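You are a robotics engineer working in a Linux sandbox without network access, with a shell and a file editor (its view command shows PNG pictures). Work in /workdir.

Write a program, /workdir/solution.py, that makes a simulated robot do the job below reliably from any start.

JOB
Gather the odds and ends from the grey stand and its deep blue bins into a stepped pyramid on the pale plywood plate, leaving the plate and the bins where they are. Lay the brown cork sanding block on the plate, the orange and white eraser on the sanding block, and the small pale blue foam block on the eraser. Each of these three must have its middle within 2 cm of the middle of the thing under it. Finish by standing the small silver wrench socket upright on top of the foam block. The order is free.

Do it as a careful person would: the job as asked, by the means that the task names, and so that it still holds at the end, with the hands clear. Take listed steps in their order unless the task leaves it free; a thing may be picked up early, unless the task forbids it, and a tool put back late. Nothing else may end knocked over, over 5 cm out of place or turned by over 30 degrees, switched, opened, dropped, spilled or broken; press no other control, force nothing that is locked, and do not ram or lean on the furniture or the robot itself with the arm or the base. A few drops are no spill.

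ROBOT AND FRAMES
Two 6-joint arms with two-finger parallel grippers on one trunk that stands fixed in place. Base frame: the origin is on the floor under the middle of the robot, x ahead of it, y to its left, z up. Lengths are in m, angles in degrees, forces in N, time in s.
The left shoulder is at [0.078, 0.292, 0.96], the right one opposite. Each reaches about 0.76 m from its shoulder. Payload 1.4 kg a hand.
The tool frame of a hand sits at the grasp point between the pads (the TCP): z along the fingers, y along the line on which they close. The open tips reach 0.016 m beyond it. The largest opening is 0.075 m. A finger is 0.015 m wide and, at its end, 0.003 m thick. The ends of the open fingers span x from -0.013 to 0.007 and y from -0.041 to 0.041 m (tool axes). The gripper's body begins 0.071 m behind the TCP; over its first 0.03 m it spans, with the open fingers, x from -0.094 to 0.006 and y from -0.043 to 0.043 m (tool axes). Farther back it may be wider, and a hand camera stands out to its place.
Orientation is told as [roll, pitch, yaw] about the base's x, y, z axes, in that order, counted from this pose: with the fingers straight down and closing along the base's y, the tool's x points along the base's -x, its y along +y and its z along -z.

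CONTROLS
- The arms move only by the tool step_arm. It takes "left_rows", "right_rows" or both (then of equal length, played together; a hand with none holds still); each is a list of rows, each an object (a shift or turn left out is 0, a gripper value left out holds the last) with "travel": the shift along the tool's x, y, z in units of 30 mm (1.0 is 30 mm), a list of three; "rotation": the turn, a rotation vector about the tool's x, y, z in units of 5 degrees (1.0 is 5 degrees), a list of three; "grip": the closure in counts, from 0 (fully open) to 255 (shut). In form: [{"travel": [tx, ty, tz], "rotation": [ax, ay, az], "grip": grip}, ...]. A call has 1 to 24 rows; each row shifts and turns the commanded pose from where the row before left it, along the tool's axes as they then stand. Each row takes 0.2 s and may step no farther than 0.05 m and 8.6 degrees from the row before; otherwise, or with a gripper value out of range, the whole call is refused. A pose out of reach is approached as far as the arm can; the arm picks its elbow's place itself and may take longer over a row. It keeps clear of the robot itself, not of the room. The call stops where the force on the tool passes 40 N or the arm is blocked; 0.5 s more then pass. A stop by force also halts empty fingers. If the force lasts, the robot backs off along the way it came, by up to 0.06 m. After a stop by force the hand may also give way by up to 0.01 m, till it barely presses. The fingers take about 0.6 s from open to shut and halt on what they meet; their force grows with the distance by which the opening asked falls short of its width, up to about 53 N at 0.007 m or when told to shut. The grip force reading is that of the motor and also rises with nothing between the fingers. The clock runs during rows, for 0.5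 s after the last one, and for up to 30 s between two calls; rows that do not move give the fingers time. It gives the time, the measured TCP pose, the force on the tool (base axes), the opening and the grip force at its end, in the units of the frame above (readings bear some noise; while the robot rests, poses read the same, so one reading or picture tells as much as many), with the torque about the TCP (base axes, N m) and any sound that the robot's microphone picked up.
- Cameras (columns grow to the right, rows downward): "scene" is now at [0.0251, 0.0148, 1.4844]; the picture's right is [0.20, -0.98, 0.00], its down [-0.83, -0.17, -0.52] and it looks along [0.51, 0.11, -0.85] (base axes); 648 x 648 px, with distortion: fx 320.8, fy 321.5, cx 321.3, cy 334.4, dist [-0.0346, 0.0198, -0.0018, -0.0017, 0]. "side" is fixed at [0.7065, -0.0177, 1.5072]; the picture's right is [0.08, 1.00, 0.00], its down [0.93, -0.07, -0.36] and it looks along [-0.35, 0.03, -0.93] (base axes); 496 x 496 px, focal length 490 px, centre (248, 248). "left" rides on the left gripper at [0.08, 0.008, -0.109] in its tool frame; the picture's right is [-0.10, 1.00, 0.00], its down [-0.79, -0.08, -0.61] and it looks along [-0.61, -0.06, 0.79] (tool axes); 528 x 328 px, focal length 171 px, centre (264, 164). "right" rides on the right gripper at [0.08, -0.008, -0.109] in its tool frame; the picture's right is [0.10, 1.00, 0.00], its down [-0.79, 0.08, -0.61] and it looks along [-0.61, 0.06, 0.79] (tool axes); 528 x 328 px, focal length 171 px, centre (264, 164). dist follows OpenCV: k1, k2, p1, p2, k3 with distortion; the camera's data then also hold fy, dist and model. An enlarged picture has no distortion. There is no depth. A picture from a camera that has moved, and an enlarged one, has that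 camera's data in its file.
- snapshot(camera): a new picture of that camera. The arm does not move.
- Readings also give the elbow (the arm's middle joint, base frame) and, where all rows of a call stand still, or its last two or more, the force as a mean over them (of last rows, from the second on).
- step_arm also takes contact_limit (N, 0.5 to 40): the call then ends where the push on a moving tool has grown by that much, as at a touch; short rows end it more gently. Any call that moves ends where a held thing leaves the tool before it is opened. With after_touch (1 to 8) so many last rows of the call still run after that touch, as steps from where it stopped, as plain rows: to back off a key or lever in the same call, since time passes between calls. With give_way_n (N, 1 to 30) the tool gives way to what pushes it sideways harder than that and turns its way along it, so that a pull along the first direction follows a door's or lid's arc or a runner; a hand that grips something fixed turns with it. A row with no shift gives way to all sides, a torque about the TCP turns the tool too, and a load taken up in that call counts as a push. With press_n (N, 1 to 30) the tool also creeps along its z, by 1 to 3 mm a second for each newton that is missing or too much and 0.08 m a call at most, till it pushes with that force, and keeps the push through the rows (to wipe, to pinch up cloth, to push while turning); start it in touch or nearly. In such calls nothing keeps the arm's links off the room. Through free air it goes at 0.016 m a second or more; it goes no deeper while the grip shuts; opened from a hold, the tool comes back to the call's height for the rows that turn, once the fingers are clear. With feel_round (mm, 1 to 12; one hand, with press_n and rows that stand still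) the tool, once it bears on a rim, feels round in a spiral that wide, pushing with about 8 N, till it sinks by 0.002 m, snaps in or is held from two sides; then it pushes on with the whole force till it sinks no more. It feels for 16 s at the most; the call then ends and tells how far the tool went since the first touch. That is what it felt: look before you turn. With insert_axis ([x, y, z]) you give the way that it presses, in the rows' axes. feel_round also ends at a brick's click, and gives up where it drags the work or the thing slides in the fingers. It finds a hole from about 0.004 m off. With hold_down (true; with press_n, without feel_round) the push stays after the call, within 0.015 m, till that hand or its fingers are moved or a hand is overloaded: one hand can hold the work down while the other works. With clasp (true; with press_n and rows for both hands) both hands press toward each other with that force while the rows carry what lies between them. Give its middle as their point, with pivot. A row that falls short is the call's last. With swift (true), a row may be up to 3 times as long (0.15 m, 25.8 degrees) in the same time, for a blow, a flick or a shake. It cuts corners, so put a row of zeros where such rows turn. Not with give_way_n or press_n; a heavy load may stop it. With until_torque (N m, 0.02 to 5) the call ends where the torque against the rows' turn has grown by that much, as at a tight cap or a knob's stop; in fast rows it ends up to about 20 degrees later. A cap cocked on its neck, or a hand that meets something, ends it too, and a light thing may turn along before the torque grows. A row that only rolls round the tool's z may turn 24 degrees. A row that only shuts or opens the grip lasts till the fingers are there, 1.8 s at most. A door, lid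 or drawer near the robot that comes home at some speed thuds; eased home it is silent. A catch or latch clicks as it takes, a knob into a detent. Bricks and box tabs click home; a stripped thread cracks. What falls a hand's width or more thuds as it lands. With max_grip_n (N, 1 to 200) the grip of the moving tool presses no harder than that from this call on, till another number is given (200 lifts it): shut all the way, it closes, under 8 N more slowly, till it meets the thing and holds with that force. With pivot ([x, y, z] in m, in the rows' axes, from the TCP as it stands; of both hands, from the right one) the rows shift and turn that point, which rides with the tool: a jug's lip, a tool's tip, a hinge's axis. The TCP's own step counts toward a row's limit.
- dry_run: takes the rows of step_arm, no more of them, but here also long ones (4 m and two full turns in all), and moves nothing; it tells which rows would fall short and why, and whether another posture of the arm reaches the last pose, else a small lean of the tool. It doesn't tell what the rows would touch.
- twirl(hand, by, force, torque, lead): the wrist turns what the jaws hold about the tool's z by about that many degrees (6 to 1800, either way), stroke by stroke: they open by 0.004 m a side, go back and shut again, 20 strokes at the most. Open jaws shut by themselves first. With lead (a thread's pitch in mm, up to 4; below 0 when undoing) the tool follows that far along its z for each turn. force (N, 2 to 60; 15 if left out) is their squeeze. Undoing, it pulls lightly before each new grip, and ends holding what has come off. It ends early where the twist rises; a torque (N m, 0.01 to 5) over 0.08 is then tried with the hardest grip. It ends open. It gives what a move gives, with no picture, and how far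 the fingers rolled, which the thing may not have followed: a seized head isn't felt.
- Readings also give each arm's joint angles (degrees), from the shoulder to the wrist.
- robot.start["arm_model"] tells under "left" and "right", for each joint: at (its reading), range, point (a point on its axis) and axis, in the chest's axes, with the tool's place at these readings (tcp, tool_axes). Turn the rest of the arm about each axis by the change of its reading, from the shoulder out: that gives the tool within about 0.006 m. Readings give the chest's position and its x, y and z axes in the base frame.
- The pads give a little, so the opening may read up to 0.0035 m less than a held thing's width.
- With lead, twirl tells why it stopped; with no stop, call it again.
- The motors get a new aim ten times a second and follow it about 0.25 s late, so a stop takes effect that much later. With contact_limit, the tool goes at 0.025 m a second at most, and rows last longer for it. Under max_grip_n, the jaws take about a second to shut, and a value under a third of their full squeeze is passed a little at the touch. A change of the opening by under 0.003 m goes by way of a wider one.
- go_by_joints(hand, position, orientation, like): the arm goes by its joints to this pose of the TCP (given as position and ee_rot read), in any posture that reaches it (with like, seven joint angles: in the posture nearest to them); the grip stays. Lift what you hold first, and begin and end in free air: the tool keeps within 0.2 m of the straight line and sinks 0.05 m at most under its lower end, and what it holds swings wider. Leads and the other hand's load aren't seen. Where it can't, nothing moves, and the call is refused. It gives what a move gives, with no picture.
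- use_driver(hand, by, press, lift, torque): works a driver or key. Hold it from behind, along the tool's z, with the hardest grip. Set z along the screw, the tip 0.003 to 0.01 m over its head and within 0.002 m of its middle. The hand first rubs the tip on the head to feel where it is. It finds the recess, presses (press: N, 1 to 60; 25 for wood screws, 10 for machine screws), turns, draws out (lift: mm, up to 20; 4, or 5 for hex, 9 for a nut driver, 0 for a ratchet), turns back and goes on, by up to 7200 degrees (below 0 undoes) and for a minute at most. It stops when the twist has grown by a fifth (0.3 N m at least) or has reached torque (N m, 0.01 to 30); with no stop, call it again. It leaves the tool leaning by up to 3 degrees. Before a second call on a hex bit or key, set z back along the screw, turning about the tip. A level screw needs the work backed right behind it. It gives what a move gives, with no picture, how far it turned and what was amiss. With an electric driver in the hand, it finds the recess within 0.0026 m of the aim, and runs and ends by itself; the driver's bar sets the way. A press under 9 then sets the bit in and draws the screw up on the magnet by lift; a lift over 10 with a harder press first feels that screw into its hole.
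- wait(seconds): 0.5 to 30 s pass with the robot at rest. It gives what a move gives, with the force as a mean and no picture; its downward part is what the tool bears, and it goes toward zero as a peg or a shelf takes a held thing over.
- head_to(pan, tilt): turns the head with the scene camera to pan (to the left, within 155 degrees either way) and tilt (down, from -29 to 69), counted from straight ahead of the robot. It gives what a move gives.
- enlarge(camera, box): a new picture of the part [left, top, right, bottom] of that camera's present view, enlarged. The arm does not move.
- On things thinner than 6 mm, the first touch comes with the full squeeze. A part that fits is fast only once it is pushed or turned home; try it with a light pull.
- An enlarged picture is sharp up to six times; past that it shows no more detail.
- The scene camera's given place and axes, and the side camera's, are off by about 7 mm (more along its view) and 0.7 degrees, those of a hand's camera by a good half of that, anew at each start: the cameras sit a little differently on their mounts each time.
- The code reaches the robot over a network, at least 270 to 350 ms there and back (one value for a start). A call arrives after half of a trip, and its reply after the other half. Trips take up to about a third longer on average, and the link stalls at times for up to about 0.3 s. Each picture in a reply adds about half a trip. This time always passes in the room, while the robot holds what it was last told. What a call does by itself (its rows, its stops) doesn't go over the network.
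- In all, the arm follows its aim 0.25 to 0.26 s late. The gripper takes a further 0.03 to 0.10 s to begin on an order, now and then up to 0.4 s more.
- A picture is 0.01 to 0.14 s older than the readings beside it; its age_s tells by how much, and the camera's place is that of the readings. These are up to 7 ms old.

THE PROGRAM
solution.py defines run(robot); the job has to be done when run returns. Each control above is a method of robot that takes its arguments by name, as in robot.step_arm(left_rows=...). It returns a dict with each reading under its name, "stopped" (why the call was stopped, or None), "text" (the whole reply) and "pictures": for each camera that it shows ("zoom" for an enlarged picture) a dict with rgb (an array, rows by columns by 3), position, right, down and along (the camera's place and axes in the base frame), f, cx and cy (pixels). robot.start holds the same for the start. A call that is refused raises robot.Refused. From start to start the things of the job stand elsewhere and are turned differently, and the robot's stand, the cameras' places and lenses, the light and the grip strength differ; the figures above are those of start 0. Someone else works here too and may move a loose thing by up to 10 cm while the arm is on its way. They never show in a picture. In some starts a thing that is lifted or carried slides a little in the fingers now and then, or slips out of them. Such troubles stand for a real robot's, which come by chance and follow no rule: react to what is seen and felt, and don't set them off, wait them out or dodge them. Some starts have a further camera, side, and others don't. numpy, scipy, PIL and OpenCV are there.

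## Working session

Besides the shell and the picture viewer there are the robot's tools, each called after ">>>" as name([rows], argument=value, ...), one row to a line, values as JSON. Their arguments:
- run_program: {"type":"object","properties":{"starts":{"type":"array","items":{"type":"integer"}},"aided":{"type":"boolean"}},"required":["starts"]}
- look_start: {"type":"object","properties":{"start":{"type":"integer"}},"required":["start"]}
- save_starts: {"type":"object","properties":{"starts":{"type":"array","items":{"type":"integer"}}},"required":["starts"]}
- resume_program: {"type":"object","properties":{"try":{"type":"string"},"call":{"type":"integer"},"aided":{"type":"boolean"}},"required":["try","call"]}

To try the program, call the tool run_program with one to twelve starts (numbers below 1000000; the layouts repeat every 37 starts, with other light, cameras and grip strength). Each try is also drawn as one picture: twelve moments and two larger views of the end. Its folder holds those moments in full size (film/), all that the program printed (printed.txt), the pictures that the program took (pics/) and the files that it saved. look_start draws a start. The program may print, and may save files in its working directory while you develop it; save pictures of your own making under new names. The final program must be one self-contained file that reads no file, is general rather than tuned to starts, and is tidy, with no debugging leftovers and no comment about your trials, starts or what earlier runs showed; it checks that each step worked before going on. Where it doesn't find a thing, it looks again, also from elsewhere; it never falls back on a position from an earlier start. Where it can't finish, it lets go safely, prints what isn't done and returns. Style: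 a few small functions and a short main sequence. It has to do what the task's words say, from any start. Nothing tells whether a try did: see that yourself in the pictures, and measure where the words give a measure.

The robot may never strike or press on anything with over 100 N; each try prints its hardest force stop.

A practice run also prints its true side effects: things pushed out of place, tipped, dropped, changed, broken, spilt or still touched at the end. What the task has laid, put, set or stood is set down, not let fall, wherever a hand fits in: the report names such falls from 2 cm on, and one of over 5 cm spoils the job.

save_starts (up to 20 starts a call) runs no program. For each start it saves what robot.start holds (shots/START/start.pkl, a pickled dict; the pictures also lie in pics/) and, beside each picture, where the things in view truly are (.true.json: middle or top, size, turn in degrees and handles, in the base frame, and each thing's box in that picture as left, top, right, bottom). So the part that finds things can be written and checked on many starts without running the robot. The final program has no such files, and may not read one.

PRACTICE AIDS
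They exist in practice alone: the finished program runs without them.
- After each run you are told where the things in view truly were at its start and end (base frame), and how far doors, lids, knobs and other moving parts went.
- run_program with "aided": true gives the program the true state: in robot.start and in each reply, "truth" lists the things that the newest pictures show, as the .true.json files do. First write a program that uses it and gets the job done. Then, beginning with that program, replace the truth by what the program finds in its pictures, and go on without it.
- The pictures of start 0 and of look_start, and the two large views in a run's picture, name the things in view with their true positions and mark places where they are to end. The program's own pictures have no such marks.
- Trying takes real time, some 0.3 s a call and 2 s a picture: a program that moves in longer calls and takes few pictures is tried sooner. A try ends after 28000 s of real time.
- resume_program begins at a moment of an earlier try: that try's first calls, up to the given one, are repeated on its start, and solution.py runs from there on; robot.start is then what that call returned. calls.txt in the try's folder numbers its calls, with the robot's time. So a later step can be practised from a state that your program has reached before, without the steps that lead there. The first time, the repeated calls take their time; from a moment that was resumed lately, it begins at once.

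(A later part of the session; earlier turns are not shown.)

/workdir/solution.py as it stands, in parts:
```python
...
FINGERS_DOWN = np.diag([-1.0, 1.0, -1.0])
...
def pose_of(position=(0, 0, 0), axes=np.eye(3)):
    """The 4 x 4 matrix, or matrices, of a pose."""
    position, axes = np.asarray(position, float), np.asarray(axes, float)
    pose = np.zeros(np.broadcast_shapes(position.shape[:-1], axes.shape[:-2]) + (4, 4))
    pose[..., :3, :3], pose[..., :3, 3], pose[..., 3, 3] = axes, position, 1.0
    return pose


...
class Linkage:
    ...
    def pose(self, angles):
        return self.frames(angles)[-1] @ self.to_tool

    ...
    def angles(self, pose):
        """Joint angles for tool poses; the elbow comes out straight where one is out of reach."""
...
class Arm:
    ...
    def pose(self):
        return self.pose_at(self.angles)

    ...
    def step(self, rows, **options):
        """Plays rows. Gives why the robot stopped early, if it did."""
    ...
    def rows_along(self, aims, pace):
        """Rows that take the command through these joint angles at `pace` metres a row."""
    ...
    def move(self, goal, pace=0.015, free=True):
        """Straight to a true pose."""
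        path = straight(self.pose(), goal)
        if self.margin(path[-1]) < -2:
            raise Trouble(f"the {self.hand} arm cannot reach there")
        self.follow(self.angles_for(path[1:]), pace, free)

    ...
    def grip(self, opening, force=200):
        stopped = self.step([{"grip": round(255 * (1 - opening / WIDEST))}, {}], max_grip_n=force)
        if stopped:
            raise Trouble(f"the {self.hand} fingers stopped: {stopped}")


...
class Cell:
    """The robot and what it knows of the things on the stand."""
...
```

>>> run_program(starts=[11,20], aided=true)

```text
start 11: the program ran to its end; ended at 92 s after 61 calls; force stops 0; side effects: none; picture: runs/018_start11/film.png
truly, at the start (base frame, m): sanding block middle [0.674, -0.02, 0.615], turned 180.0 degrees; plywood hatch blank middle [0.471, -0.115, 0.606], turned -86.0 degrees; eraser middle [0.437, 0.152, 0.61], turned 180.0 degrees; foam offcut middle [0.607, 0.132, 0.615], turned 180.0 degrees; wrench socket middle [0.394, -0.185, 0.614], turned -35.0 degrees; tubing bin middle [0.437, 0.152, 0.662], turned 180.0 degrees; spares bin middle [0.607, 0.152, 0.662], turned 180.0 degrees; maroon dust sheet middle [0.347, 0.501, 0.67], its own corners [[0.671, 0.532, 0.372], [0.042, 0.516, 0.382], [0.008, 0.474, 0.484], [0.666, 0.474, 0.492]], 7% lying open
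truly, at the end (base frame, m): sanding block middle [0.674, -0.02, 0.615], turned 180.0 degrees; plywood hatch blank middle [0.471, -0.115, 0.606], turned -86.0 degrees; eraser middle [0.437, 0.152, 0.61], turned 180.0 degrees; foam offcut middle [0.607, 0.132, 0.615], turned 180.0 degrees; wrench socket middle [0.394, -0.185, 0.614], turned -35.0 degrees; tubing bin middle [0.437, 0.152, 0.662], turned 180.0 degrees; spares bin middle [0.607, 0.152, 0.662], turned 180.0 degrees; maroon dust sheet middle [0.347, 0.501, 0.67], its own corners [[0.671, 0.532, 0.372], [0.042, 0.516, 0.382], [0.008, 0.474, 0.484], [0.666, 0.474, 0.492]], 7% lying open
0 [-0.6 -0.7 -1. ] [-0.5 -0.7 -1. ] [-0.5 -0.7 -1. ] [-0.4 -0.8 -1. ] [-0.3 -0.8 -1. ]
1 [-2.9  0.3 -1.2] [-2.9  0.3 -1.2] [-3.   0.3 -1.3] [-3.   0.3 -1.3] [-3.   0.3 -1.4]
2 [0.7 0.2 1.4] [0.6 0.2 1.3] [0.5 0.2 1.3] [0.5 0.2 1.2] [0.4 0.2 1.1]
3 [ 0.1  0.3 -1. ] [ 0.3  0.3 -1.2] [ 0.4  0.3 -1. ] [ 0.5  0.4 -0.9] [ 0.6  0.4 -0.8]
4 [0.4 0.4 1.3] [0.4 0.3 1.2] [0.3 0.2 1.1] [0.2 0.2 1. ] [0.2 0.1 1. ]
5 [ 2.   1.1 -0.5] [ 2.   1.1 -0.5] [ 2.1  1.2 -0.5] [ 2.1  1.2 -0.5] [ 2.2  1.3 -0.5]
6 [-2.8 -0.9 -1.1] [-2.7 -1.  -1. ] [-2.7 -1.  -1. ] [-2.7 -0.9 -0.9] [-2.7 -0.9 -0.9]
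7 [0.9 1.  2. ] [0.9 1.  1.9] [1.  0.9 1.9] [0.9 0.8 1.7] [1.  0.8 1.7]
8 [1.2 0.  0.1] [1.3 0.  0.2] [1.6 0.4 0.3] [1.5 0.1 0.1] [1.5 0.1 0.1]
9 [-3.3 -1.7 -2.5] [-3.2 -1.6 -2.4] [-3.1 -1.5 -2.3] [-3.  -1.5 -2.2] [-2.9 -1.4 -2.1]
10 [ 1.9 -0.2  0.7] [ 1.8 -0.2  0.7] [ 1.8 -0.2  0.6] [ 1.7 -0.2  0.5] [ 1.7 -0.2  0.5]
11 [ 1.8 -0.4  1.4] [ 1.7 -0.5  1.3] [ 1.6 -0.5  1.3] [ 1.5 -0.7  1. ] [ 1.4 -0.7  1. ]

start 20: the program ran to its end; ended at 92 s after 61 calls; force stops 0; side effects: none; picture: runs/018_start20/film.png
truly, at the start (base frame, m): sanding block middle [0.702, 0.077, 0.615], turned 180.0 degrees; plywood hatch blank middle [0.409, -0.107, 0.606], turned 103.0 degrees; eraser middle [0.337, 0.247, 0.61], turned 180.0 degrees; foam offcut middle [0.507, 0.227, 0.615], turned 180.0 degrees; wrench socket middle [0.52, -0.131, 0.614], turned 25.0 degrees; tubing bin middle [0.337, 0.247, 0.662], turned 180.0 degrees; spares bin middle [0.507, 0.247, 0.662], turned 180.0 degrees; maroon dust sheet middle [0.247, 0.501, 0.67], its own corners [[0.571, 0.532, 0.372], [-0.058, 0.516, 0.382], [-0.092, 0.474, 0.484], [0.566, 0.474, 0.492]], 7% lying open
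truly, at the end (base frame, m): sanding block middle [0.702, 0.077, 0.615], turned 180.0 degrees; plywood hatch blank middle [0.409, -0.107, 0.606], turned 103.0 degrees; eraser middle [0.337, 0.247, 0.61], turned 180.0 degrees; foam offcut middle [0.507, 0.227, 0.615], turned 180.0 degrees; wrench socket middle [0.52, -0.131, 0.614], turned 25.0 degrees; tubing bin middle [0.337, 0.247, 0.662], turned 180.0 degrees; spares bin middle [0.507, 0.247, 0.662], turned 180.0 degrees; maroon dust sheet middle [0.247, 0.501, 0.67], its own corners [[0.571, 0.532, 0.372], [-0.058, 0.516, 0.382], [-0.092, 0.474, 0.484], [0.566, 0.474, 0.492]], 7% lying open
0 [-0.9 -0.  -0.1] [-0.8 -0.  -0.1] [-0.8 -0.  -0.1] [-0.7 -0.1 -0.1] [-0.7 -0.1 -0.2]
1 [2.4 0.7 0.3] [2.4 0.6 0.3] [2.4 0.6 0.3] [2.4 0.6 0.2] [2.4 0.5 0.2]
2 [-2.7 -0.5 -1.1] [-2.8 -0.6 -1.2] [-2.9 -0.6 -1.3] [-3.  -0.6 -1.3] [-3.1 -0.6 -1.4]
3 [-0.4 -0.2  0.5] [-0.3 -0.1  0.6] [-0.2 -0.1  0.7] [-0.1 -0.1  0.8] [-0.   0.   0.9]
4 [3.8 1.4 4.6] [3.7 1.3 4.6] [3.7 1.3 4.6] [3.7 1.2 4.7] [3.7 1.2 4.7]
5 [-2.7 -0.4 -2.9] [-2.8 -0.4 -3. ] [-2.9 -0.4 -3.1] [-3.  -0.4 -3.1] [-3.1 -0.4 -3.2]
6 [ 1.  -0.2  0.2] [ 1.  -0.1  0.3] [1.1 0.  0.4] [1.2 0.  0.4] [1.2 0.  0.5]
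7 [-0.1  0.2 -0.7] [-0.2  0.2 -0.8] [-0.2  0.2 -0.9] [-0.3  0.1 -0.9] [-0.3  0.1 -0.9]
8 [0.1 0.1 0.4] [0.1 0.  0.4] [0.1 0.  0.3] [-0.   0.   0.3] [-0.  -0.1  0.2]
9 [-0.9 -0.3 -1. ] [-0.8 -0.3 -0.9] [-0.7 -0.2 -0.8] [-0.6 -0.1 -0.7] [-0.5 -0.1 -0.5]
10 [-1.9 -0.5 -1.2] [-1.9 -0.5 -1.3] [-2.  -0.5 -1.4] [-2.1 -0.6 -1.5] [-2.2 -0.6 -1.5]
11 [-3.2 -1.4 -1.5] [-3.2 -1.4 -1.5] [-3.2 -1.4 -1.5] [-3.1 -1.5 -1.6] [-3.1 -1.5 -1.6]
```

```bash
cd /workdir; cat > exp3.py <<'E'

def _run(robot):
    cell = Cell(robot); arm = cell.arms[1]; rng = np.random.default_rng(0)
    np.set_printoptions(precision=2, floatmode='fixed', sign=' ')
    home = pose_of((0.45, -0.15, 0.76), FINGERS_DOWN)
    arm.move(home, 0.03)
    def show(tag): print(tag, ((arm.pose() - home)[:3, 3] * 1000).round(1), 'e', (arm.aim - arm.angles)[1:4], 'q', arm.angles[1:4])
    show('start')
    for k in range(4): arm.step([{}]); show('still')
    for k in range(2): arm.step([{}] * 10); show('still10')
    for w in (0.04, 0.075): arm.grip(w); show('grip')
    for way in (1, -1):
        for k in range(9):
            aim = arm.aim + way * np.array([0, 0, 0.25, 0, 0, 0]); arm.step(arm.rows_along(np.array([arm.aim, aim]), 0.01) + [{}]); arm.aim = aim; show(f'elbow {way}')
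    for k in range(7):
        aim = arm.aim + np.array([0, 0.8, 0, 0, 0, 0]); arm.step(arm.rows_along(np.array([arm.aim, aim]), 0.01) + [{}]); arm.aim = aim; show('shoulder')
E
cat src/*.py tail.py exp3.py > solution.py
```

```text
(no output)
```

>>> run_program(starts=[20], aided=true)

```text
start 20: the program ran to its end; ended at 46 s after 34 calls; force stops 0; side effects: none; picture: runs/019_start20/film.png
truly, at the start (base frame, m): sanding block middle [0.702, 0.077, 0.615], turned 180.0 degrees; plywood hatch blank middle [0.409, -0.107, 0.606], turned 103.0 degrees; eraser middle [0.337, 0.247, 0.61], turned 180.0 degrees; foam offcut middle [0.507, 0.227, 0.615], turned 180.0 degrees; wrench socket middle [0.52, -0.131, 0.614], turned 25.0 degrees; tubing bin middle [0.337, 0.247, 0.662], turned 180.0 degrees; spares bin middle [0.507, 0.247, 0.662], turned 180.0 degrees; maroon dust sheet middle [0.247, 0.501, 0.67], its own corners [[0.571, 0.532, 0.372], [-0.058, 0.516, 0.382], [-0.092, 0.474, 0.484], [0.566, 0.474, 0.492]], 7% lying open
truly, at the end (base frame, m): sanding block middle [0.702, 0.077, 0.615], turned 180.0 degrees; plywood hatch blank middle [0.409, -0.107, 0.606], turned 103.0 degrees; eraser middle [0.337, 0.247, 0.61], turned 180.0 degrees; foam offcut middle [0.507, 0.227, 0.615], turned 180.0 degrees; wrench socket middle [0.52, -0.131, 0.614], turned 25.0 degrees; tubing bin middle [0.337, 0.247, 0.662], turned 180.0 degrees; spares bin middle [0.507, 0.247, 0.662], turned 180.0 degrees; maroon dust sheet middle [0.247, 0.501, 0.67], its own corners [[0.571, 0.532, 0.372], [-0.058, 0.516, 0.382], [-0.092, 0.474, 0.484], [0.566, 0.474, 0.492]], 7% lying open
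.84]
still [-0.00 -0.80 -1.30] e [ 0.90 -0.79  0.16] q [-35.79  62.96  62.70]
still [-0.00 -0.90 -1.30] e [ 0.90 -0.80  0.17] q [-35.80  62.98  62.70]
still [ 0.10 -0.90 -1.30] e [ 0.88 -0.76  0.15] q [-35.78  62.94  62.72]
still [ 0.10 -0.90 -1.30] e [ 0.88 -0.76  0.15] q [-35.78  62.94  62.72]
still10 [ 0.20 -0.90 -1.30] e [ 0.86 -0.72  0.13] q [-35.75  62.90  62.74]
still10 [ 0.40 -0.90 -1.40] e [ 0.81 -0.64  0.10] q [-35.70  62.82  62.76]
grip [ 2.00 -0.50 -1.50] e [ 0.89 -0.74  0.57] q [-35.78  62.91  62.30]
grip [ 2.10 -0.80 -1.60] e [ 0.88 -0.74  0.58] q [-35.77  62.92  62.28]
elbow 1 [-0.30 -1.60 -3.00] e [ 0.58 -0.39  0.08] q [-35.47  62.82  62.79]
elbow 1 [-0.20 -1.90 -3.10] e [ 0.57 -0.15  0.09] q [-35.46  62.82  62.77]
elbow 1 [-2.90 -2.40 -5.40] e [ 0.61 -0.63  0.50] q [-35.50  63.56  62.36]
elbow 1 [-3.20 -2.60 -5.60] e [ 0.54 -0.31  0.38] q [-35.43  63.49  62.49]
elbow 1 [-5.50 -3.90 -6.10] e [ 0.54 -0.30  0.11] q [-35.43  63.72  62.76]
elbow 1 [-5.00 -3.70 -6.20] e [ 0.51  0.01  0.17] q [-35.40  63.66  62.69]
elbow 1 [-6.50 -4.80 -6.60] e [ 0.53  0.05  0.05] q [-35.42  63.87  62.82]
elbow 1 [-6.20 -5.10 -6.90] e [ 0.46  0.36  0.06] q [-35.35  63.81  62.81]
elbow 1 [-8.10 -5.80 -7.50] e [ 0.49  0.33 -0.00] q [-35.38  64.10  62.87]
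elbow -1 [-8.60 -5.80 -7.70] e [ 0.47  0.04 -0.04] q [-35.36  64.14  62.90]
elbow -1 [-9.00 -6.10 -7.80] e [ 0.47 -0.25 -0.09] q [-35.36  64.18  62.95]
elbow -1 [-8.10 -5.40 -7.70] e [ 0.44 -0.37 -0.00] q [-35.33  64.05  62.86]
elbow -1 [-6.60 -5.00 -6.70] e [ 0.54 -0.49  0.08] q [-35.43  63.92  62.78]
elbow -1 [-4.60 -4.40 -5.80] e [ 0.41 -0.22 -0.09] q [-35.30  63.39  62.96]
elbow -1 [-4.20 -4.00 -5.80] e [ 0.39 -0.41 -0.04] q [-35.29  63.33  62.90]
elbow -1 [-0.40 -2.70 -5.10] e [ 0.14  0.12 -0.03] q [-35.04  62.56  62.89]
elbow -1 [ 0.00 -2.90 -4.90] e [ 0.29 -0.32  0.21] q [-35.18  62.75  62.65]
elbow -1 [-0.10 -2.70 -4.90] e [ 0.30 -0.59  0.22] q [-35.19  62.76  62.65]
shoulder [ 0.50 -2.20 -7.00] e [ 0.69 -0.34  0.37] q [-34.79  62.51  62.50]
shoulder [ -3.10  -3.80 -13.30] e [ 0.45 -0.13  0.03] q [-33.74  62.30  62.83]
shoulder [ -5.00  -4.60 -17.80] e [ 0.66 -0.23  0.22] q [-33.15  62.40  62.64]
shoulder [ -6.50  -5.20 -21.00] e [ 1.10 -0.42  0.45] q [-32.79  62.60  62.41]
shoulder [-12.00  -7.20 -29.60] e [ 0.38 -0.01 -0.14] q [-31.27  62.19  63.00]
shoulder [-13.20  -7.50 -34.30] e [ 0.40  0.22 -0.03] q [-30.49  61.95  62.90]
shoulder [-15.20  -8.40 -39.20] e [ 0.51  0.18  0.19] q [-29.80  61.99  62.68]
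```

```bash
cd /workdir && ls && wc -l src/*.py tail.py && cat build.sh && cat src/a_base.py
```

```text
base.py
base2.py
build.sh
cal.pkl
clr.py
col.py
collect6.py
dev.py
dry1.py
ed1.py
ed10.py
ed2.py
ed3.py
ed4.py
ed5.py
ed6.py
ed7.py
ed8.py
ed9.py
exp1.py
exp2.py
exp3.py
fr1.py
fr2.py
kin.py
lv.py
manh.py
o1.txt
o2.txt
ov.py
pics
plan0.py
raw.py
rep.py
room1.py
room2.py
room3.py
runs
shots
sk1.py
sk2.py
sk3.py
sk4.py
solution.py
src
src_old
src_v1
src_v2
start0
summ.py
t1.py
t10.py
t11.py
t12.py
t13.py
t14.py
t15.py
t16.py
t17.py
t18.py
t19.py
t2.py
t20.py
t21.py
t22.py
t23.py
t24.py
t25.py
t26.py
t27.py
t28.py
t29.py
t3.py
t4.py
t5.py
t6.py
t7.py
t8.py
t9.py
tail.py
tools.py
tools_edit.py
tru.py
zoomv.py
  340 src/a_base.py
  217 src/b_view.py
  288 src/c_arm.py
  237 src/d_cell.py
  297 src/e_plan.py
  353 src/f_work.py
  115 tail.py
 1847 total
#!/bin/bash
cd /workdir; cat src/*.py > solution.py; [ "$1" = final ] || cat tail.py >> solution.py; python -c "import solution" && wc -l solution.py
"""Stack cork block, eraser, foam block and wrench socket on the plywood plate.

The head camera surveys the stand. The hand cameras then guide every grip and every
set-down, and the same pictures calibrate the arms, whose readings are off by degrees.
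"""
import contextlib
import functools
import itertools
from collections import namedtuple

import cv2
import numpy as np
from scipy.spatial.transform import Rotation

UP = np.array([0.0, 0.0, 1.0])
STAND_TOP = 0.600
WORK_AREA = np.array([(0.20, -0.58), (0.82, 0.48)])
STACK = ["plate", "block", "eraser", "foam", "socket"]
SIZES = {"plate": (0.160, 0.090, 0.012), "block": (0.110, 0.062, 0.030),
         "eraser": (0.062, 0.022, 0.012), "foam": (0.035, 0.025, 0.022),
         "socket": (0.0185, 0.0185, 0.028), "bin": (0.235, 0.150, 0.125), "stand": (0.60, 0.64, 0.0)}
ROUNDING = {"plate": 0.0, "block": 0.003, "eraser": 0.001, "foam": 0.0005, "bin": 0.002}
BIN_FLOOR, BIN_WALL = 0.004, 0.003
# Boxes as (low corner, high corner). A bin's back wall has a ledge; its low front wall is at +x.
BIN_WALLS = [((-0.1175, -0.075, -0.0625), (0.1175, -0.072, 0.0625)),
             ((-0.1175, 0.072, -0.0625), (0.1175, 0.075, 0.0625)),
             ((-0.1175, -0.075, -0.0625), (-0.1145, 0.075, 0.0625)),
             ((-0.1175, -0.075, 0.045), (-0.109, 0.075, 0.0625)),
             ((0.1135, -0.075, -0.0625), (0.1175, 0.075, 0.0))]
TRAY = ((0.172, -0.161, 0.0), (0.28, 0.083, 0.075))  # from the foot of the far bin, turned by 11 degrees
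BENCH = ((0.19, -0.025, 0.0), (1.0, 0.5, 0.14))  # this and the next two from the middle of the stand
RACK = ((-0.8, 0.335, -0.6), (0.3, 1.0, 0.33))
WALL = ((-1.0, -1.5, -0.6), (1.0, -0.57, 1.5))
TRUNK = ((-0.5, -0.5, 0.0), (0.166, 0.5, 1.0))  # this and the next in the base frame
BELOW = ((-1.0, -1.5, 0.0), (1.5, 1.5, STAND_TOP))

WIDEST = 0.075
FINGERS_DOWN = np.diag([-1.0, 1.0, -1.0])
# Sections of a finger in the tool frame: z, least x, greatest x, thickness.
FINGER = np.array([(0.016, -0.010, 0.005, 0.0043), (-0.008, -0.028, 0.005, 0.0081),
                   (-0.02, -0.037, 0.005, 0.0123), (-0.04, -0.058, 0.006, 0.0197),
                   (-0.06, -0.094, 0.007, 0.026), (-0.075, -0.094, 0.007, 0.026)])


class Trouble(Exception):
    """A step did not work out."""


# ---------------------------------------------------------------- geometry

def turn(vector):
    return Rotation.from_rotvec(vector).as_matrix()


def turn_vector(matrix):
    return Rotation.from_matrix(matrix).as_rotvec()


def about(axis, degrees):
    """Rotation, or rotations, about the x (0), y (1) or z (2) axis."""
    angle, i, j = np.radians(degrees), (axis + 1) % 3, (axis + 2) % 3
    matrix = np.zeros(np.shape(angle) + (3, 3))
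    matrix[..., axis, axis] = 1.0
    matrix[..., i, i] = matrix[..., j, j] = np.cos(angle)
    matrix[..., j, i], matrix[..., i, j] = np.sin(angle), -np.sin(angle)
    return matrix


def length(v):
    return np.linalg.norm(v, axis=-1)


def unit(v):
    return v / np.maximum(length(v), 1e-12)[..., None]


def ramp(value, zero, one):
    return np.clip((value - zero) / (one - zero), 0.0, 1.0)


def grid(*axes):
    return np.stack(np.meshgrid(*axes, indexing="ij"), -1).reshape(-1, len(axes)).astype(float)


def pose_of(position=(0, 0, 0), axes=np.eye(3)):
    """The 4 x 4 matrix, or matrices, of a pose."""
    position, axes = np.asarray(position, float), np.asarray(axes, float)
    pose = np.zeros(np.broadcast_shapes(position.shape[:-1], axes.shape[:-2]) + (4, 4))
    pose[..., :3, :3], pose[..., :3, 3], pose[..., 3, 3] = axes, position, 1.0
    return pose


def apply(pose, points):
    return np.asarray(points) @ np.swapaxes(pose[..., :3, :3], -1, -2) + pose[..., None, :3, 3]


def nudged(pose, twist):
    """The pose shifted by twist[:3] and turned about its own origin by twist[3:]."""
    return pose_of(pose[..., :3, 3] + twist[..., :3], turn(twist[..., 3:]) @ pose[..., :3, :3])


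def raised(pose, height, slant=0.0):
    """The pose lifted; past the first 25 mm it also drifts sideways by `slant` times the height."""
    return pose_of(pose[..., :3, 3] + height * UP + np.maximum(height - 0.025, 0) * slant, pose[..., :3, :3])


def twist_between(a, b):
    rotation = b[..., :3, :3] @ np.swapaxes(a[..., :3, :3], -1, -2)
    return np.concatenate([b[..., :3, 3] - a[..., :3, 3], turn_vector(rotation)], -1)


def straight(a, b, count=20):
    return nudged(a, np.linspace(0, 1, count)[:, None] * twist_between(a, b))


def lever(arm):
    """Turns a twist about one point into the same motion told about a point `arm` away."""
    matrix = np.eye(6)
    matrix[:3, 3:] = np.cross(np.eye(3), arm).T
    return matrix


def spread(shift, height, tilt, yaw):
    """Covariance of a twist from standard deviations in metres and degrees."""
    return np.diag(np.r_[shift, shift, height, np.radians([tilt, tilt, yaw])] ** 2)


def placed(pose, spans, grow=0.0):
    """Boxes, each (pose, half size), from their low and high corners in a frame."""
    return [(pose @ pose_of(np.add(low, high) / 2), np.subtract(high, low) / 2 + grow) for low, high in spans]


def hidden_by(boxes, eye, points):
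    """Which points lie behind or inside one of the boxes."""
    hidden = np.zeros(len(points), bool)
    for pose, half in boxes:
        start = (eye - pose[:3, 3]) @ pose[:3, :3]
        way = (points - eye) @ pose[:3, :3] + 1e-12
        a, b = (-half - start) / way, (half - start) / way
        enter, leave = np.minimum(a, b).max(1), np.maximum(a, b).min(1)
        hidden |= (enter < leave) & (enter < 1) & (leave > 0)
    return hidden


def distance_to(boxes, points):
    """Distance of each point from the nearest box; negative inside."""
    least = np.ones(points.shape[:-1], np.float32)
    low, high = points.reshape(-1, 3).min(0), points.reshape(-1, 3).max(0)
    for pose, half in boxes:
        reach = np.abs(pose[:3, :3]) @ half + 0.04
        if np.all(pose[:3, 3] + reach > low) and np.all(pose[:3, 3] - reach < high):
            x, y, z = (np.abs(points @ np.float32(axis) - float(pose[:3, 3] @ axis)) - float(size)
                       for axis, size in zip(pose[:3, :3].T, half))
            outside = np.sqrt(np.maximum(x, 0) ** 2 + np.maximum(y, 0) ** 2 + np.maximum(z, 0) ** 2)
            least = np.minimum(least, outside + np.minimum(np.maximum(np.maximum(x, y), z), 0))
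    return least


# ---------------------------------------------------------------- shapes

class Thing:
    """A box of known size. The pose is that of its middle."""

    def __init__(self, kind, pose):
        self.kind, self.pose = kind, pose
        self.half = np.array(SIZES[kind]) / 2

    def correct(self, twist):
        self.pose = nudged(self.pose, twist)

    @property
    def colour(self):
        return self.kind

    @property
    def middle(self):
        return self.pose[:3, 3]

    @property
    def top(self):
        return self.middle[2] + self.extent(UP)

    @property
    def foot(self):
        return self.middle[2] - self.extent(UP)

    def extent(self, way):
        """How far it reaches from its middle in a direction."""
        return np.abs(way @ self.pose[:3, :3]) @ self.half

    def covers(self, points, margin=0.0):
        """Whether it is over or under the points."""
        offset = (points - self.middle) * (1, 1, 0)
        return np.all(np.abs(offset @ self.pose[:3, :3]) < self.half + margin, -1)

    def boxes(self, grow=0.0):
        return [(self.pose, self.half + grow)]

    def outline(self, eye, pose):
        """Short pieces (n x 2 x 3) of the edges seen from eye and, on the silhouette, the way out."""
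        pieces, outward = [], []
        for a, b, out in self.edges((eye - pose[:3, 3]) @ pose[:3, :3]):
            cuts = np.linspace(a, b, int(np.clip(length(b - a) / 0.012, 1, 6)) + 1)
            pieces += list(zip(cuts, cuts[1:]))
            outward += [out] * (len(cuts) - 1)
        return apply(pose, np.array(pieces)), np.array(outward) @ pose[:3, :3].T

    def edges(self, eye):
        radius = ROUNDING[self.kind]
        for along, signs in itertools.product(range(3), grid((-1, 1), (-1, 1))):
            normals = np.eye(3)[[(along + 1) % 3, (along + 2) % 3]] * signs[:, None]
            corner, way = normals.sum(0), np.eye(3)[along]
            middle = corner * (self.half - radius)
            facing = normals @ (eye - middle) > 0
            if facing.any() and not (facing.all() and self.kind == "block"):
                out = corner if facing.all() else np.cross(way, eye - middle)
                middle = middle + radius * unit(out) * np.sign(out @ corner)
                reach = way * (self.half - radius - 0.001)
                yield middle - reach, middle + reach, corner * (not facing.all())

    def marks(self, eye, pose, gap):
        """Points that should show its own colour from eye, and points that should not."""
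        pieces, outward = self.outline(eye, pose)
        outer = outward.any(1)
        a, b = pieces[outer, 0], pieces[outer, 1]
        out = unit(np.cross(b - a, eye - a))
        out *= np.sign((outward[outer] * out).sum(1, keepdims=True))
        depth = min(0.012, 0.7 * np.median(self.half))
        return [np.vstack([a + part * (b - a) + side * (gap + away * depth) * out
                           for part, away in ((0.2, 0.0), (0.8, 0.35), (0.5, 1.0))]) for side in (-1, 1)]

    def neutral_marks(self):
        """Points in its own frame that must look white or grey."""
        return np.zeros((0, 3))


class Eraser(Thing):
    """White at its +x end, with an orange sleeve round the rest."""

    def edges(self, eye):
        yield from super().edges(eye)
        for face, across in (np.eye(3)[[1, 2]], np.eye(3)[[2, 1]]):
            if abs(eye @ face) - self.half @ face > 0.2 * length(eye):
                middle = self.half * (np.sign(eye @ face) * face + (0.29, 0, 0))
                yield middle - 0.7 * self.half * across, middle + 0.7 * self.half * across, np.zeros(3)

    def marks(self, eye, pose, gap):
        inside, outside = super().marks(eye, pose, gap)
        along = (inside - pose[:3, 3]) @ pose[:3, 0] / self.half[0]
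        return inside[along < 0.2], np.vstack([outside, inside[along > 0.5]])

    def neutral_marks(self):
        return self.half * grid((0.6, 0.8), (-0.4, 0, 0.4), [0])


class Bin(Thing):
    """An open box with a low front wall."""

    def boxes(self, grow=0.0):
        return placed(self.pose, BIN_WALLS, grow)

    def edges(self, eye):
        for a, b, out in super().edges(np.r_[eye[:2], max(eye[2], self.half[2] + 0.001)]):
            low_rim = min(a[2], b[2]) > 0 and min(a[0], b[0]) > 0
            yield (a * (1, 1, 0), b * (1, 1, 0), out) if low_rim else (a, b, out)


class Stand(Thing):
    """The stand's top, known by its far right corner. Its boxes are the bench and the tray at its far side."""

    def __init__(self, bins):
        near, far = sorted((other.middle for other in bins), key=length)
        axes = about(2, np.degrees(np.arctan2(*(far - near)[1::-1])))
        super().__init__("stand", pose_of(axes @ (far @ axes[:, 0] + 0.025, 0.11, STAND_TOP), axes))
        self.far_bin = pose_of(np.r_[far[:2], STAND_TOP], about(2, 11) @ axes)

    def boxes(self, grow=0.0):
        return placed(self.pose, [BENCH], grow) + placed(self.far_bin, [TRAY], grow)

    def edges(self, eye):
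        corner = self.half * (1, -1, 0)
        yield corner, corner - (0.35, 0, 0), np.array([0, -1, 0])
        yield corner, corner + (0, 0.17, 0), np.array([1, 0, 0])


class Tube(Thing):
    """The socket: a cylinder along z. Upright it shows a dark hole, on its side only glints."""

    @property
    def colour(self):
        return "hole" if abs(self.pose[2, 2]) > 0.6 else "glint"

    def extent(self, way):
        local = np.abs(way @ self.pose[:3, :3])
        return self.half[0] * np.hypot(local[0], local[1]) + self.half[2] * local[2]

    def edges(self, eye):
        radius, end = self.half[0], UP * self.half[2] * np.sign(eye[2])
        ring = about(2, np.degrees(np.arctan2(eye[1], eye[0])) + np.arange(-90, 271, 30))[:, :, 0]
        end_in_view = abs(eye[2]) - self.half[2] > 0.2 * length(eye)
        for k, (a, b) in enumerate(zip(1.02 * radius * ring, 1.02 * radius * ring[1:])):
            if k < 6:
                yield a - end, b - end, a - end
            if k < 6 or end_in_view:
                yield a + end, b + end, (a + end) * (k >= 6 or not end_in_view)
            if end_in_view:
                yield 0.76 * a + end, 0.76 * b + end, 0 * a
        for side in ring[[0, 6]] * radius:
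            yield side - 0.9 * end, side + 0.9 * end, side

    def neutral_marks(self):
        return grid([0], [0], (-0.008, -0.003, 0.003, 0.008))

    def marks(self, eye, pose, gap):
        if self.colour == "glint":
            return super().marks(eye, pose, 0.003)[0], super().marks(eye, pose, 0.012)[1]
        end = UP * self.half[2] * np.sign((eye - pose[:3, 3]) @ pose[:3, 2])
        ring = about(2, np.arange(0, 360, 20))[:, :, 0]
        return [apply(pose, np.vstack([radius * ring for radius in radii]) + end)
                for radii in ((0.002, 0.005), (0.0085, 0.012))]


class Fingers(Thing):
    """Both fingers as the hand's own camera sees them."""

    def __init__(self, opening, pose):
        self.kind, self.pose, self.half = "fingers", pose, np.full(3, 0.004)
        z, back, front, thickness = FINGER.T
        sections = [np.c_[x, opening / 2 + y, z] for x in (back, front) for y in (0 * z + 0.001, thickness)]
        self.corners = np.array([np.multiply(sections, (1, side, 1)) for side in (1, -1)])

    def edges(self, eye):
        for (inner, _, tip, outer), out in zip(self.corners, np.array([(0, 1, 0), (0, -1, 0)])):
            yield tip[0] - 0.001 * out, outer[0] - 0.001 * out, UP
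            yield from ((a, b, -out) for a, b in zip(inner, inner[1:3]))
            yield from ((a, b, out) for a, b in zip(outer, outer[1:4]))


def make_thing(kind, pose):
    return {"bin": Bin, "eraser": Eraser, "socket": Tube}.get(kind, Thing)(kind, pose)
```

```bash
cd /workdir && cat src/b_view.py
```

```text
# ---------------------------------------------------------------- pictures

Fit = namedtuple("Fit", "twist information contrast strength")
NO_FIT = Fit(np.zeros(6), np.zeros((6, 6)), 0.0, 0.0)
BIN_SHADE = np.float32([(0.0, 0.0), (-0.06, 0.17)])  # shift of red and blue in plain light and deep in a bin


def sample(image, pixels):
    """Bilinear samples of an image; NaN outside it."""
    flat = np.asarray(pixels, np.float32).reshape(-1, 2)
    padded = np.vstack([flat, np.zeros((-len(flat) % 512 + 512, 2), np.float32)]).reshape(-1, 512, 2)
    values = cv2.remap(image, padded, None, cv2.INTER_LINEAR, borderValue=(np.nan,) * 4)
    return values.reshape((-1,) + image.shape[2:])[:len(flat)].reshape(np.shape(pixels)[:-1] + image.shape[2:])


def mean_of_known(values, axis, least):
    """Mean that skips NaN; NaN itself where fewer than `least` values are known."""
    known = np.isfinite(values).sum(axis)
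    return np.where(known >= least, np.nansum(values, axis) / np.maximum(known, 1), np.nan)


def busyness(image, scale):
    """0 where the image is smooth or has straight edges only, about 1 where edges run all ways."""
    slopes = np.array(np.gradient(image[..., 0]))
    down, right = slopes / (np.hypot(*slopes) + 0.04)
    a, b, c = (cv2.GaussianBlur(part, (0, 0), 0.004 * scale) for part in (down ** 2, down * right, right ** 2))
    return 3 * np.sqrt(np.maximum((a + c) / 2 - np.hypot((a - c) / 2, b), 0))[..., None]


def camera_pose(picture):
    left, _, right = np.linalg.svd(np.array([picture["right"], picture["down"], picture["along"]]).T)
    return pose_of(picture["position"], left @ right)


class View:
    """One picture with the best known pose of its camera (x right, y down, z ahead)."""

    def __init__(self, picture, pose):
        self.pose, self.focal = pose, picture["f"]
        self.centre = np.array([picture["cx"], picture["cy"]]) - 0.5
        self.rgb = np.array(picture["rgb"], np.float32)
        self.masked = np.zeros(self.rgb.shape[:2], np.uint8)
        self.shades, self.logs, self.maps = None, None, {}
        self.usual_scale = 0.9 * self.focal / max(self.eye[2] - STAND_TOP, 0.1)

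    @property
    def eye(self):
        return self.pose[:3, 3]

    def pixels(self, points):
        local = (points - self.eye) @ self.pose[:3, :3]
        return local[..., :2] / np.maximum(local[..., 2:], 1e-4) * self.focal + self.centre

    def scale(self, point):
        """Pixels per metre at a point."""
        return self.focal / max((point - self.eye) @ self.pose[:3, 2], 0.02)

    def mask(self, points):
        """Ignore the part of the picture that these points enclose."""
        hull = cv2.convexHull(np.int32(np.clip(self.pixels(points), -4000, 4000).round()))
        cv2.fillConvexPoly(self.masked, hull, 1)
        cv2.polylines(self.masked, [hull], True, 1, 5)
        for image in (self.shades, self.logs):
            image[self.masked > 0] = np.nan
        self.maps = {}

    def balance(self, spot, white):
        """Takes out the colour cast, judged by the grey stand near a spot. Gives that cast."""
        near = np.linspace(-0.16, 0.16, 40)
        colours = sample(cv2.blur(self.rgb, (3, 3)), self.pixels(grid(spot[0] + near, spot[1] + near, [STAND_TOP])))
        colours = colours[np.nan_to_num(colours[:, 1]) > 90]
        tints = colours / colours[:, 1:2]
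        for window in (0.14, 0.08, 0.05):
            alike = tints[np.abs(tints / (np.ones(3) if white is None else white) - 1).max(1) < window]
            if len(alike) > 150:
                white = np.median(alike, 0)
        rgb = self.rgb / np.float32(1.0 if white is None else white)
        grey = rgb.mean(2, keepdims=True)
        self.shades = cv2.GaussianBlur(np.dstack([grey, 2 * (rgb - grey)]), (0, 0), 0.6)
        self.logs = np.log(cv2.GaussianBlur(rgb, (0, 0), 1.0) + 1)
        return white

    def likeness(self, kind):
        """For each pixel and each kind of light, how much its colour is that of this kind of thing."""
        if kind not in self.maps:
            light, shades = self.logs[..., 1:2], BIN_SHADE[:2 if kind in ("block", "foam", "white") else 1]
            red, blue = self.logs[..., :1] - light - shades[:, 0], self.logs[..., 2:] - light - shades[:, 1]
            self.maps[kind] = np.float32({
                "plate": lambda: ramp(blue, -0.08, -0.16) * ramp(red, 0.21, 0.15),
                "block": lambda: ramp(blue, -0.18, -0.3) * ramp(red, 0.13, 0.2),
                "eraser": lambda: ramp(red, 0.26, 0.38) * ramp(blue, 0.15, -0.05),
                "foam": lambda: ramp(red, -0.03, -0.07) * ramp(blue, 0.26, 0.14) * ramp(blue, -0.12, -0.04),
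                "bin": lambda: ramp(blue - red, 0.08, 0.2) * ramp(blue + 2 * red, 0.5, 0.3),
                "stand": lambda: light - 2 * np.hypot(red, blue),
                "fingers": lambda: -light - 2 * np.hypot(red, blue),
                "white": lambda: ramp(np.hypot(red, blue), 0.3, 0.18),
                "hole": lambda: -light - 2 * np.maximum(blue - red, 0) + (light - 5) * ramp(red - blue, 0.3, 0.5),
                "glint": lambda: busyness(light, self.usual_scale),
            }[kind]())
        return self.maps[kind]

    def contrast(self, kind, inside, outside):
        """How much more the inside pixels look like this kind than the outside ones, row by row."""
        a, b = (mean_of_known(sample(self.likeness(kind), pixels), -2, max(6, 0.25 * pixels.shape[-2]))
                for pixels in (inside, outside))
        return np.nan_to_num(a - b).max(-1)


def best_twist(score, start, doubt, prior, weight, count):
    """Random search round `start` for the twist with the best score that the prior allows."""
    chance, shape, inverse = np.random.default_rng(0), np.linalg.cholesky(doubt).T, np.linalg.inv(prior)
    for size in (1.0, 0.6, 0.35, 0.2):
        tries = start + size * np.vstack([np.zeros(6), chance.normal(size=(count, 6)) @ shape])
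        scores = score(tries)
        index = np.argmax(scores - weight * ((tries @ inverse) * tries).sum(1))
        start = tries[index]
    return start, scores[index]


def in_view(view, points, boxes):
    return np.isfinite(sample(view.shades, view.pixels(points))[:, 0]) & ~hidden_by(boxes, view.eye, points)


def colour_fit(view, thing, boxes, prior):
    """Moves the thing until it covers its own colour in the picture. Gives (twist, contrast)."""
    scale = view.scale(thing.middle)
    marks = [points[in_view(view, points, boxes)] for points in thing.marks(view.eye, thing.pose, 1.5 / scale)]
    if min(map(len, marks)) < 8:
        return np.zeros(6), 0.0
    across = np.hstack([view.pose[:3, :2].T, np.zeros((2, 3))])
    reach = 3 * np.sqrt(np.linalg.eigvalsh(across @ prior @ across.T).max()) + 0.002
    shifts = grid(*[np.linspace(-reach, reach, 2 * int(np.clip(reach / 0.002, 2, 22)) + 1)] * 2)
    contrast = view.contrast(thing.colour, *(view.pixels(points) + scale * shifts[:, None] for points in marks))
    shift = shifts[np.argmax(contrast - 0.08 * (length(shifts) / reach) ** 2)]
    start = prior @ across.T @ np.linalg.solve(across @ prior @ across.T + 1e-7 * np.eye(2), shift)
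    doubt = np.linalg.inv(np.linalg.inv(prior) + across.T @ across / min(0.006, 0.3 * np.median(thing.half)) ** 2)

    def score(twists):
        moves = nudged(pose_of(thing.middle), twists)
        return view.contrast(thing.colour, *(view.pixels(apply(moves, points - thing.middle)) for points in marks))

    return best_twist(score, start, doubt, prior, 0.004, 200)


def edge_profiles(view, thing, pose, boxes, offsets):
    """Edge strength across each visible piece of the outline, and how a twist moves each piece."""
    pieces, _ = thing.outline(view.eye, pose)
    middles, ends = pieces.mean(1), view.pixels(pieces)
    way = ends[:, 1] - ends[:, 0]
    across = unit(way)[:, ::-1] * (1, -1)
    marks = ends[:, None, 0] + np.linspace(0.08, 0.92, 7)[:, None] * way[:, None]
    steps = np.r_[offsets[0] - np.array([1.0, 0.5]), offsets, offsets[-1] + np.array([0.5, 1.0])]
    shades = mean_of_known(sample(view.shades, marks[:, None] + steps[:, None, None] * across[:, None, None]), 2, 4)
    step = length(shades[:, 4:] - shades[:, :-4]) / (np.nan_to_num(shades[..., 0]).max(1)[:, None] + 25)
    seen = np.isfinite(step[:, np.abs(offsets) <= 1]).all(1) & (length(way) > 1.5)
    seen &= ((middles - view.eye) @ view.pose[:3, 2] > 0.02) & ~hidden_by(boxes, view.eye, middles)
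    shift = np.stack([((view.pixels(middles + 1e-5 * e) - view.pixels(middles)) * across).sum(1) * 1e5
                      for e in np.eye(3)], 1)
    step = np.nan_to_num(step[seen])
    return step / (step + 0.15), np.hstack([shift, np.cross(middles - pose[:3, 3], shift)])[seen]


def nearest_peaks(profiles, offsets, expected):
    """Place and height of the strongest peak of each profile near where it is expected."""
    before, here, after = profiles[:, :-2], profiles[:, 1:-1], profiles[:, 2:]
    is_peak = (here >= before) & (here > after) & (before > 0) & (after > 0)
    nearness = np.exp(-0.5 * ((offsets[1:-1] - expected[:, None]) / 1.5) ** 2)
    at = np.arange(len(profiles)), np.argmax(here * is_peak * nearness, 1)
    part = 0.5 * (after[at] - before[at]) / np.maximum(2 * here[at] - before[at] - after[at], 1e-6)
    return offsets[1:-1][at[1]] + 0.5 * np.clip(part, -0.5, 0.5), here[at] * is_peak[at]


def edge_step(profiles, motion, offsets, twist, prior, blur):
    """One round of laying the outline on the edges. Gives (twist, information, edge strength)."""
    inverse, rows = np.linalg.inv(prior), np.arange(len(profiles))

    def score(twists):
        cells = np.round(2 * ((twists - twist) @ motion.T - offsets[0])).astype(int)
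        return np.pad(profiles, ((0, 0), (1, 1)))[rows, np.clip(cells + 1, 0, len(offsets) + 1)].sum(1)

    doubt = np.linalg.inv(inverse + 4 * motion.T @ motion / (len(motion) * offsets[-1] ** 2))
    change = best_twist(score, twist, doubt, prior, 0.12, 400)[0] - twist
    peaks, heights = nearest_peaks(profiles, offsets, motion @ change)
    for _ in range(4):
        weights = ramp(heights, 0.15, 0.5) / blur ** 2 / (1 + ((peaks - motion @ change) / (1.5 * blur)) ** 2)
        information = motion.T @ (motion * weights[:, None])
        change = np.linalg.solve(inverse + information, motion.T @ (weights * peaks) - inverse @ twist)
    return twist + change, information / 2, np.mean(heights * (np.abs(peaks - motion @ change) < 2 * blur))


def edge_fit(view, thing, boxes, prior, twist, contrast):
    scale = view.scale(thing.middle)
    blur = np.hypot(0.45, scale * (0.002 if thing.kind == "bin" else 0.0006))
    for width in (2.0 + 0.002 * scale, 1.5 + 0.0007 * scale):
        offsets = np.arange(-np.ceil(2 * width), np.ceil(2 * width) + 1) / 2
        profiles, motion = edge_profiles(view, thing, nudged(thing.pose, twist), boxes, offsets)
        if len(profiles) < 3:
            return NO_FIT
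        twist, information, strength = edge_step(profiles, motion, offsets, twist, prior, blur)
    return Fit(twist, information, contrast, strength)


def fit(view, thing, boxes, prior):
    """Finds the twist, of covariance `prior`, that lays the thing on its image; boxes may hide it."""
    twist, contrast = colour_fit(view, thing, boxes, prior)
    found = edge_fit(view, thing, boxes, prior, twist, contrast) if contrast > 0.2 else NO_FIT
    if thing.colour == "hole" and contrast < 0.5:
        # Close under the hand the rim mirrors the dark fingers, and only sharp edges tell.
        by_edges = edge_fit(view, thing, boxes, prior, np.zeros(6), 0.5)
        found = by_edges if by_edges.strength > max(0.48, found.strength - 0.05) else found
    neutral = apply(nudged(thing.pose, found.twist), thing.neutral_marks())
    neutral = view.pixels(neutral[in_view(view, neutral, boxes)])
    if len(neutral) > 2 and np.nan_to_num(sample(view.likeness("white"), neutral)).mean(0).max() < 0.3:
        return NO_FIT
    return found
```

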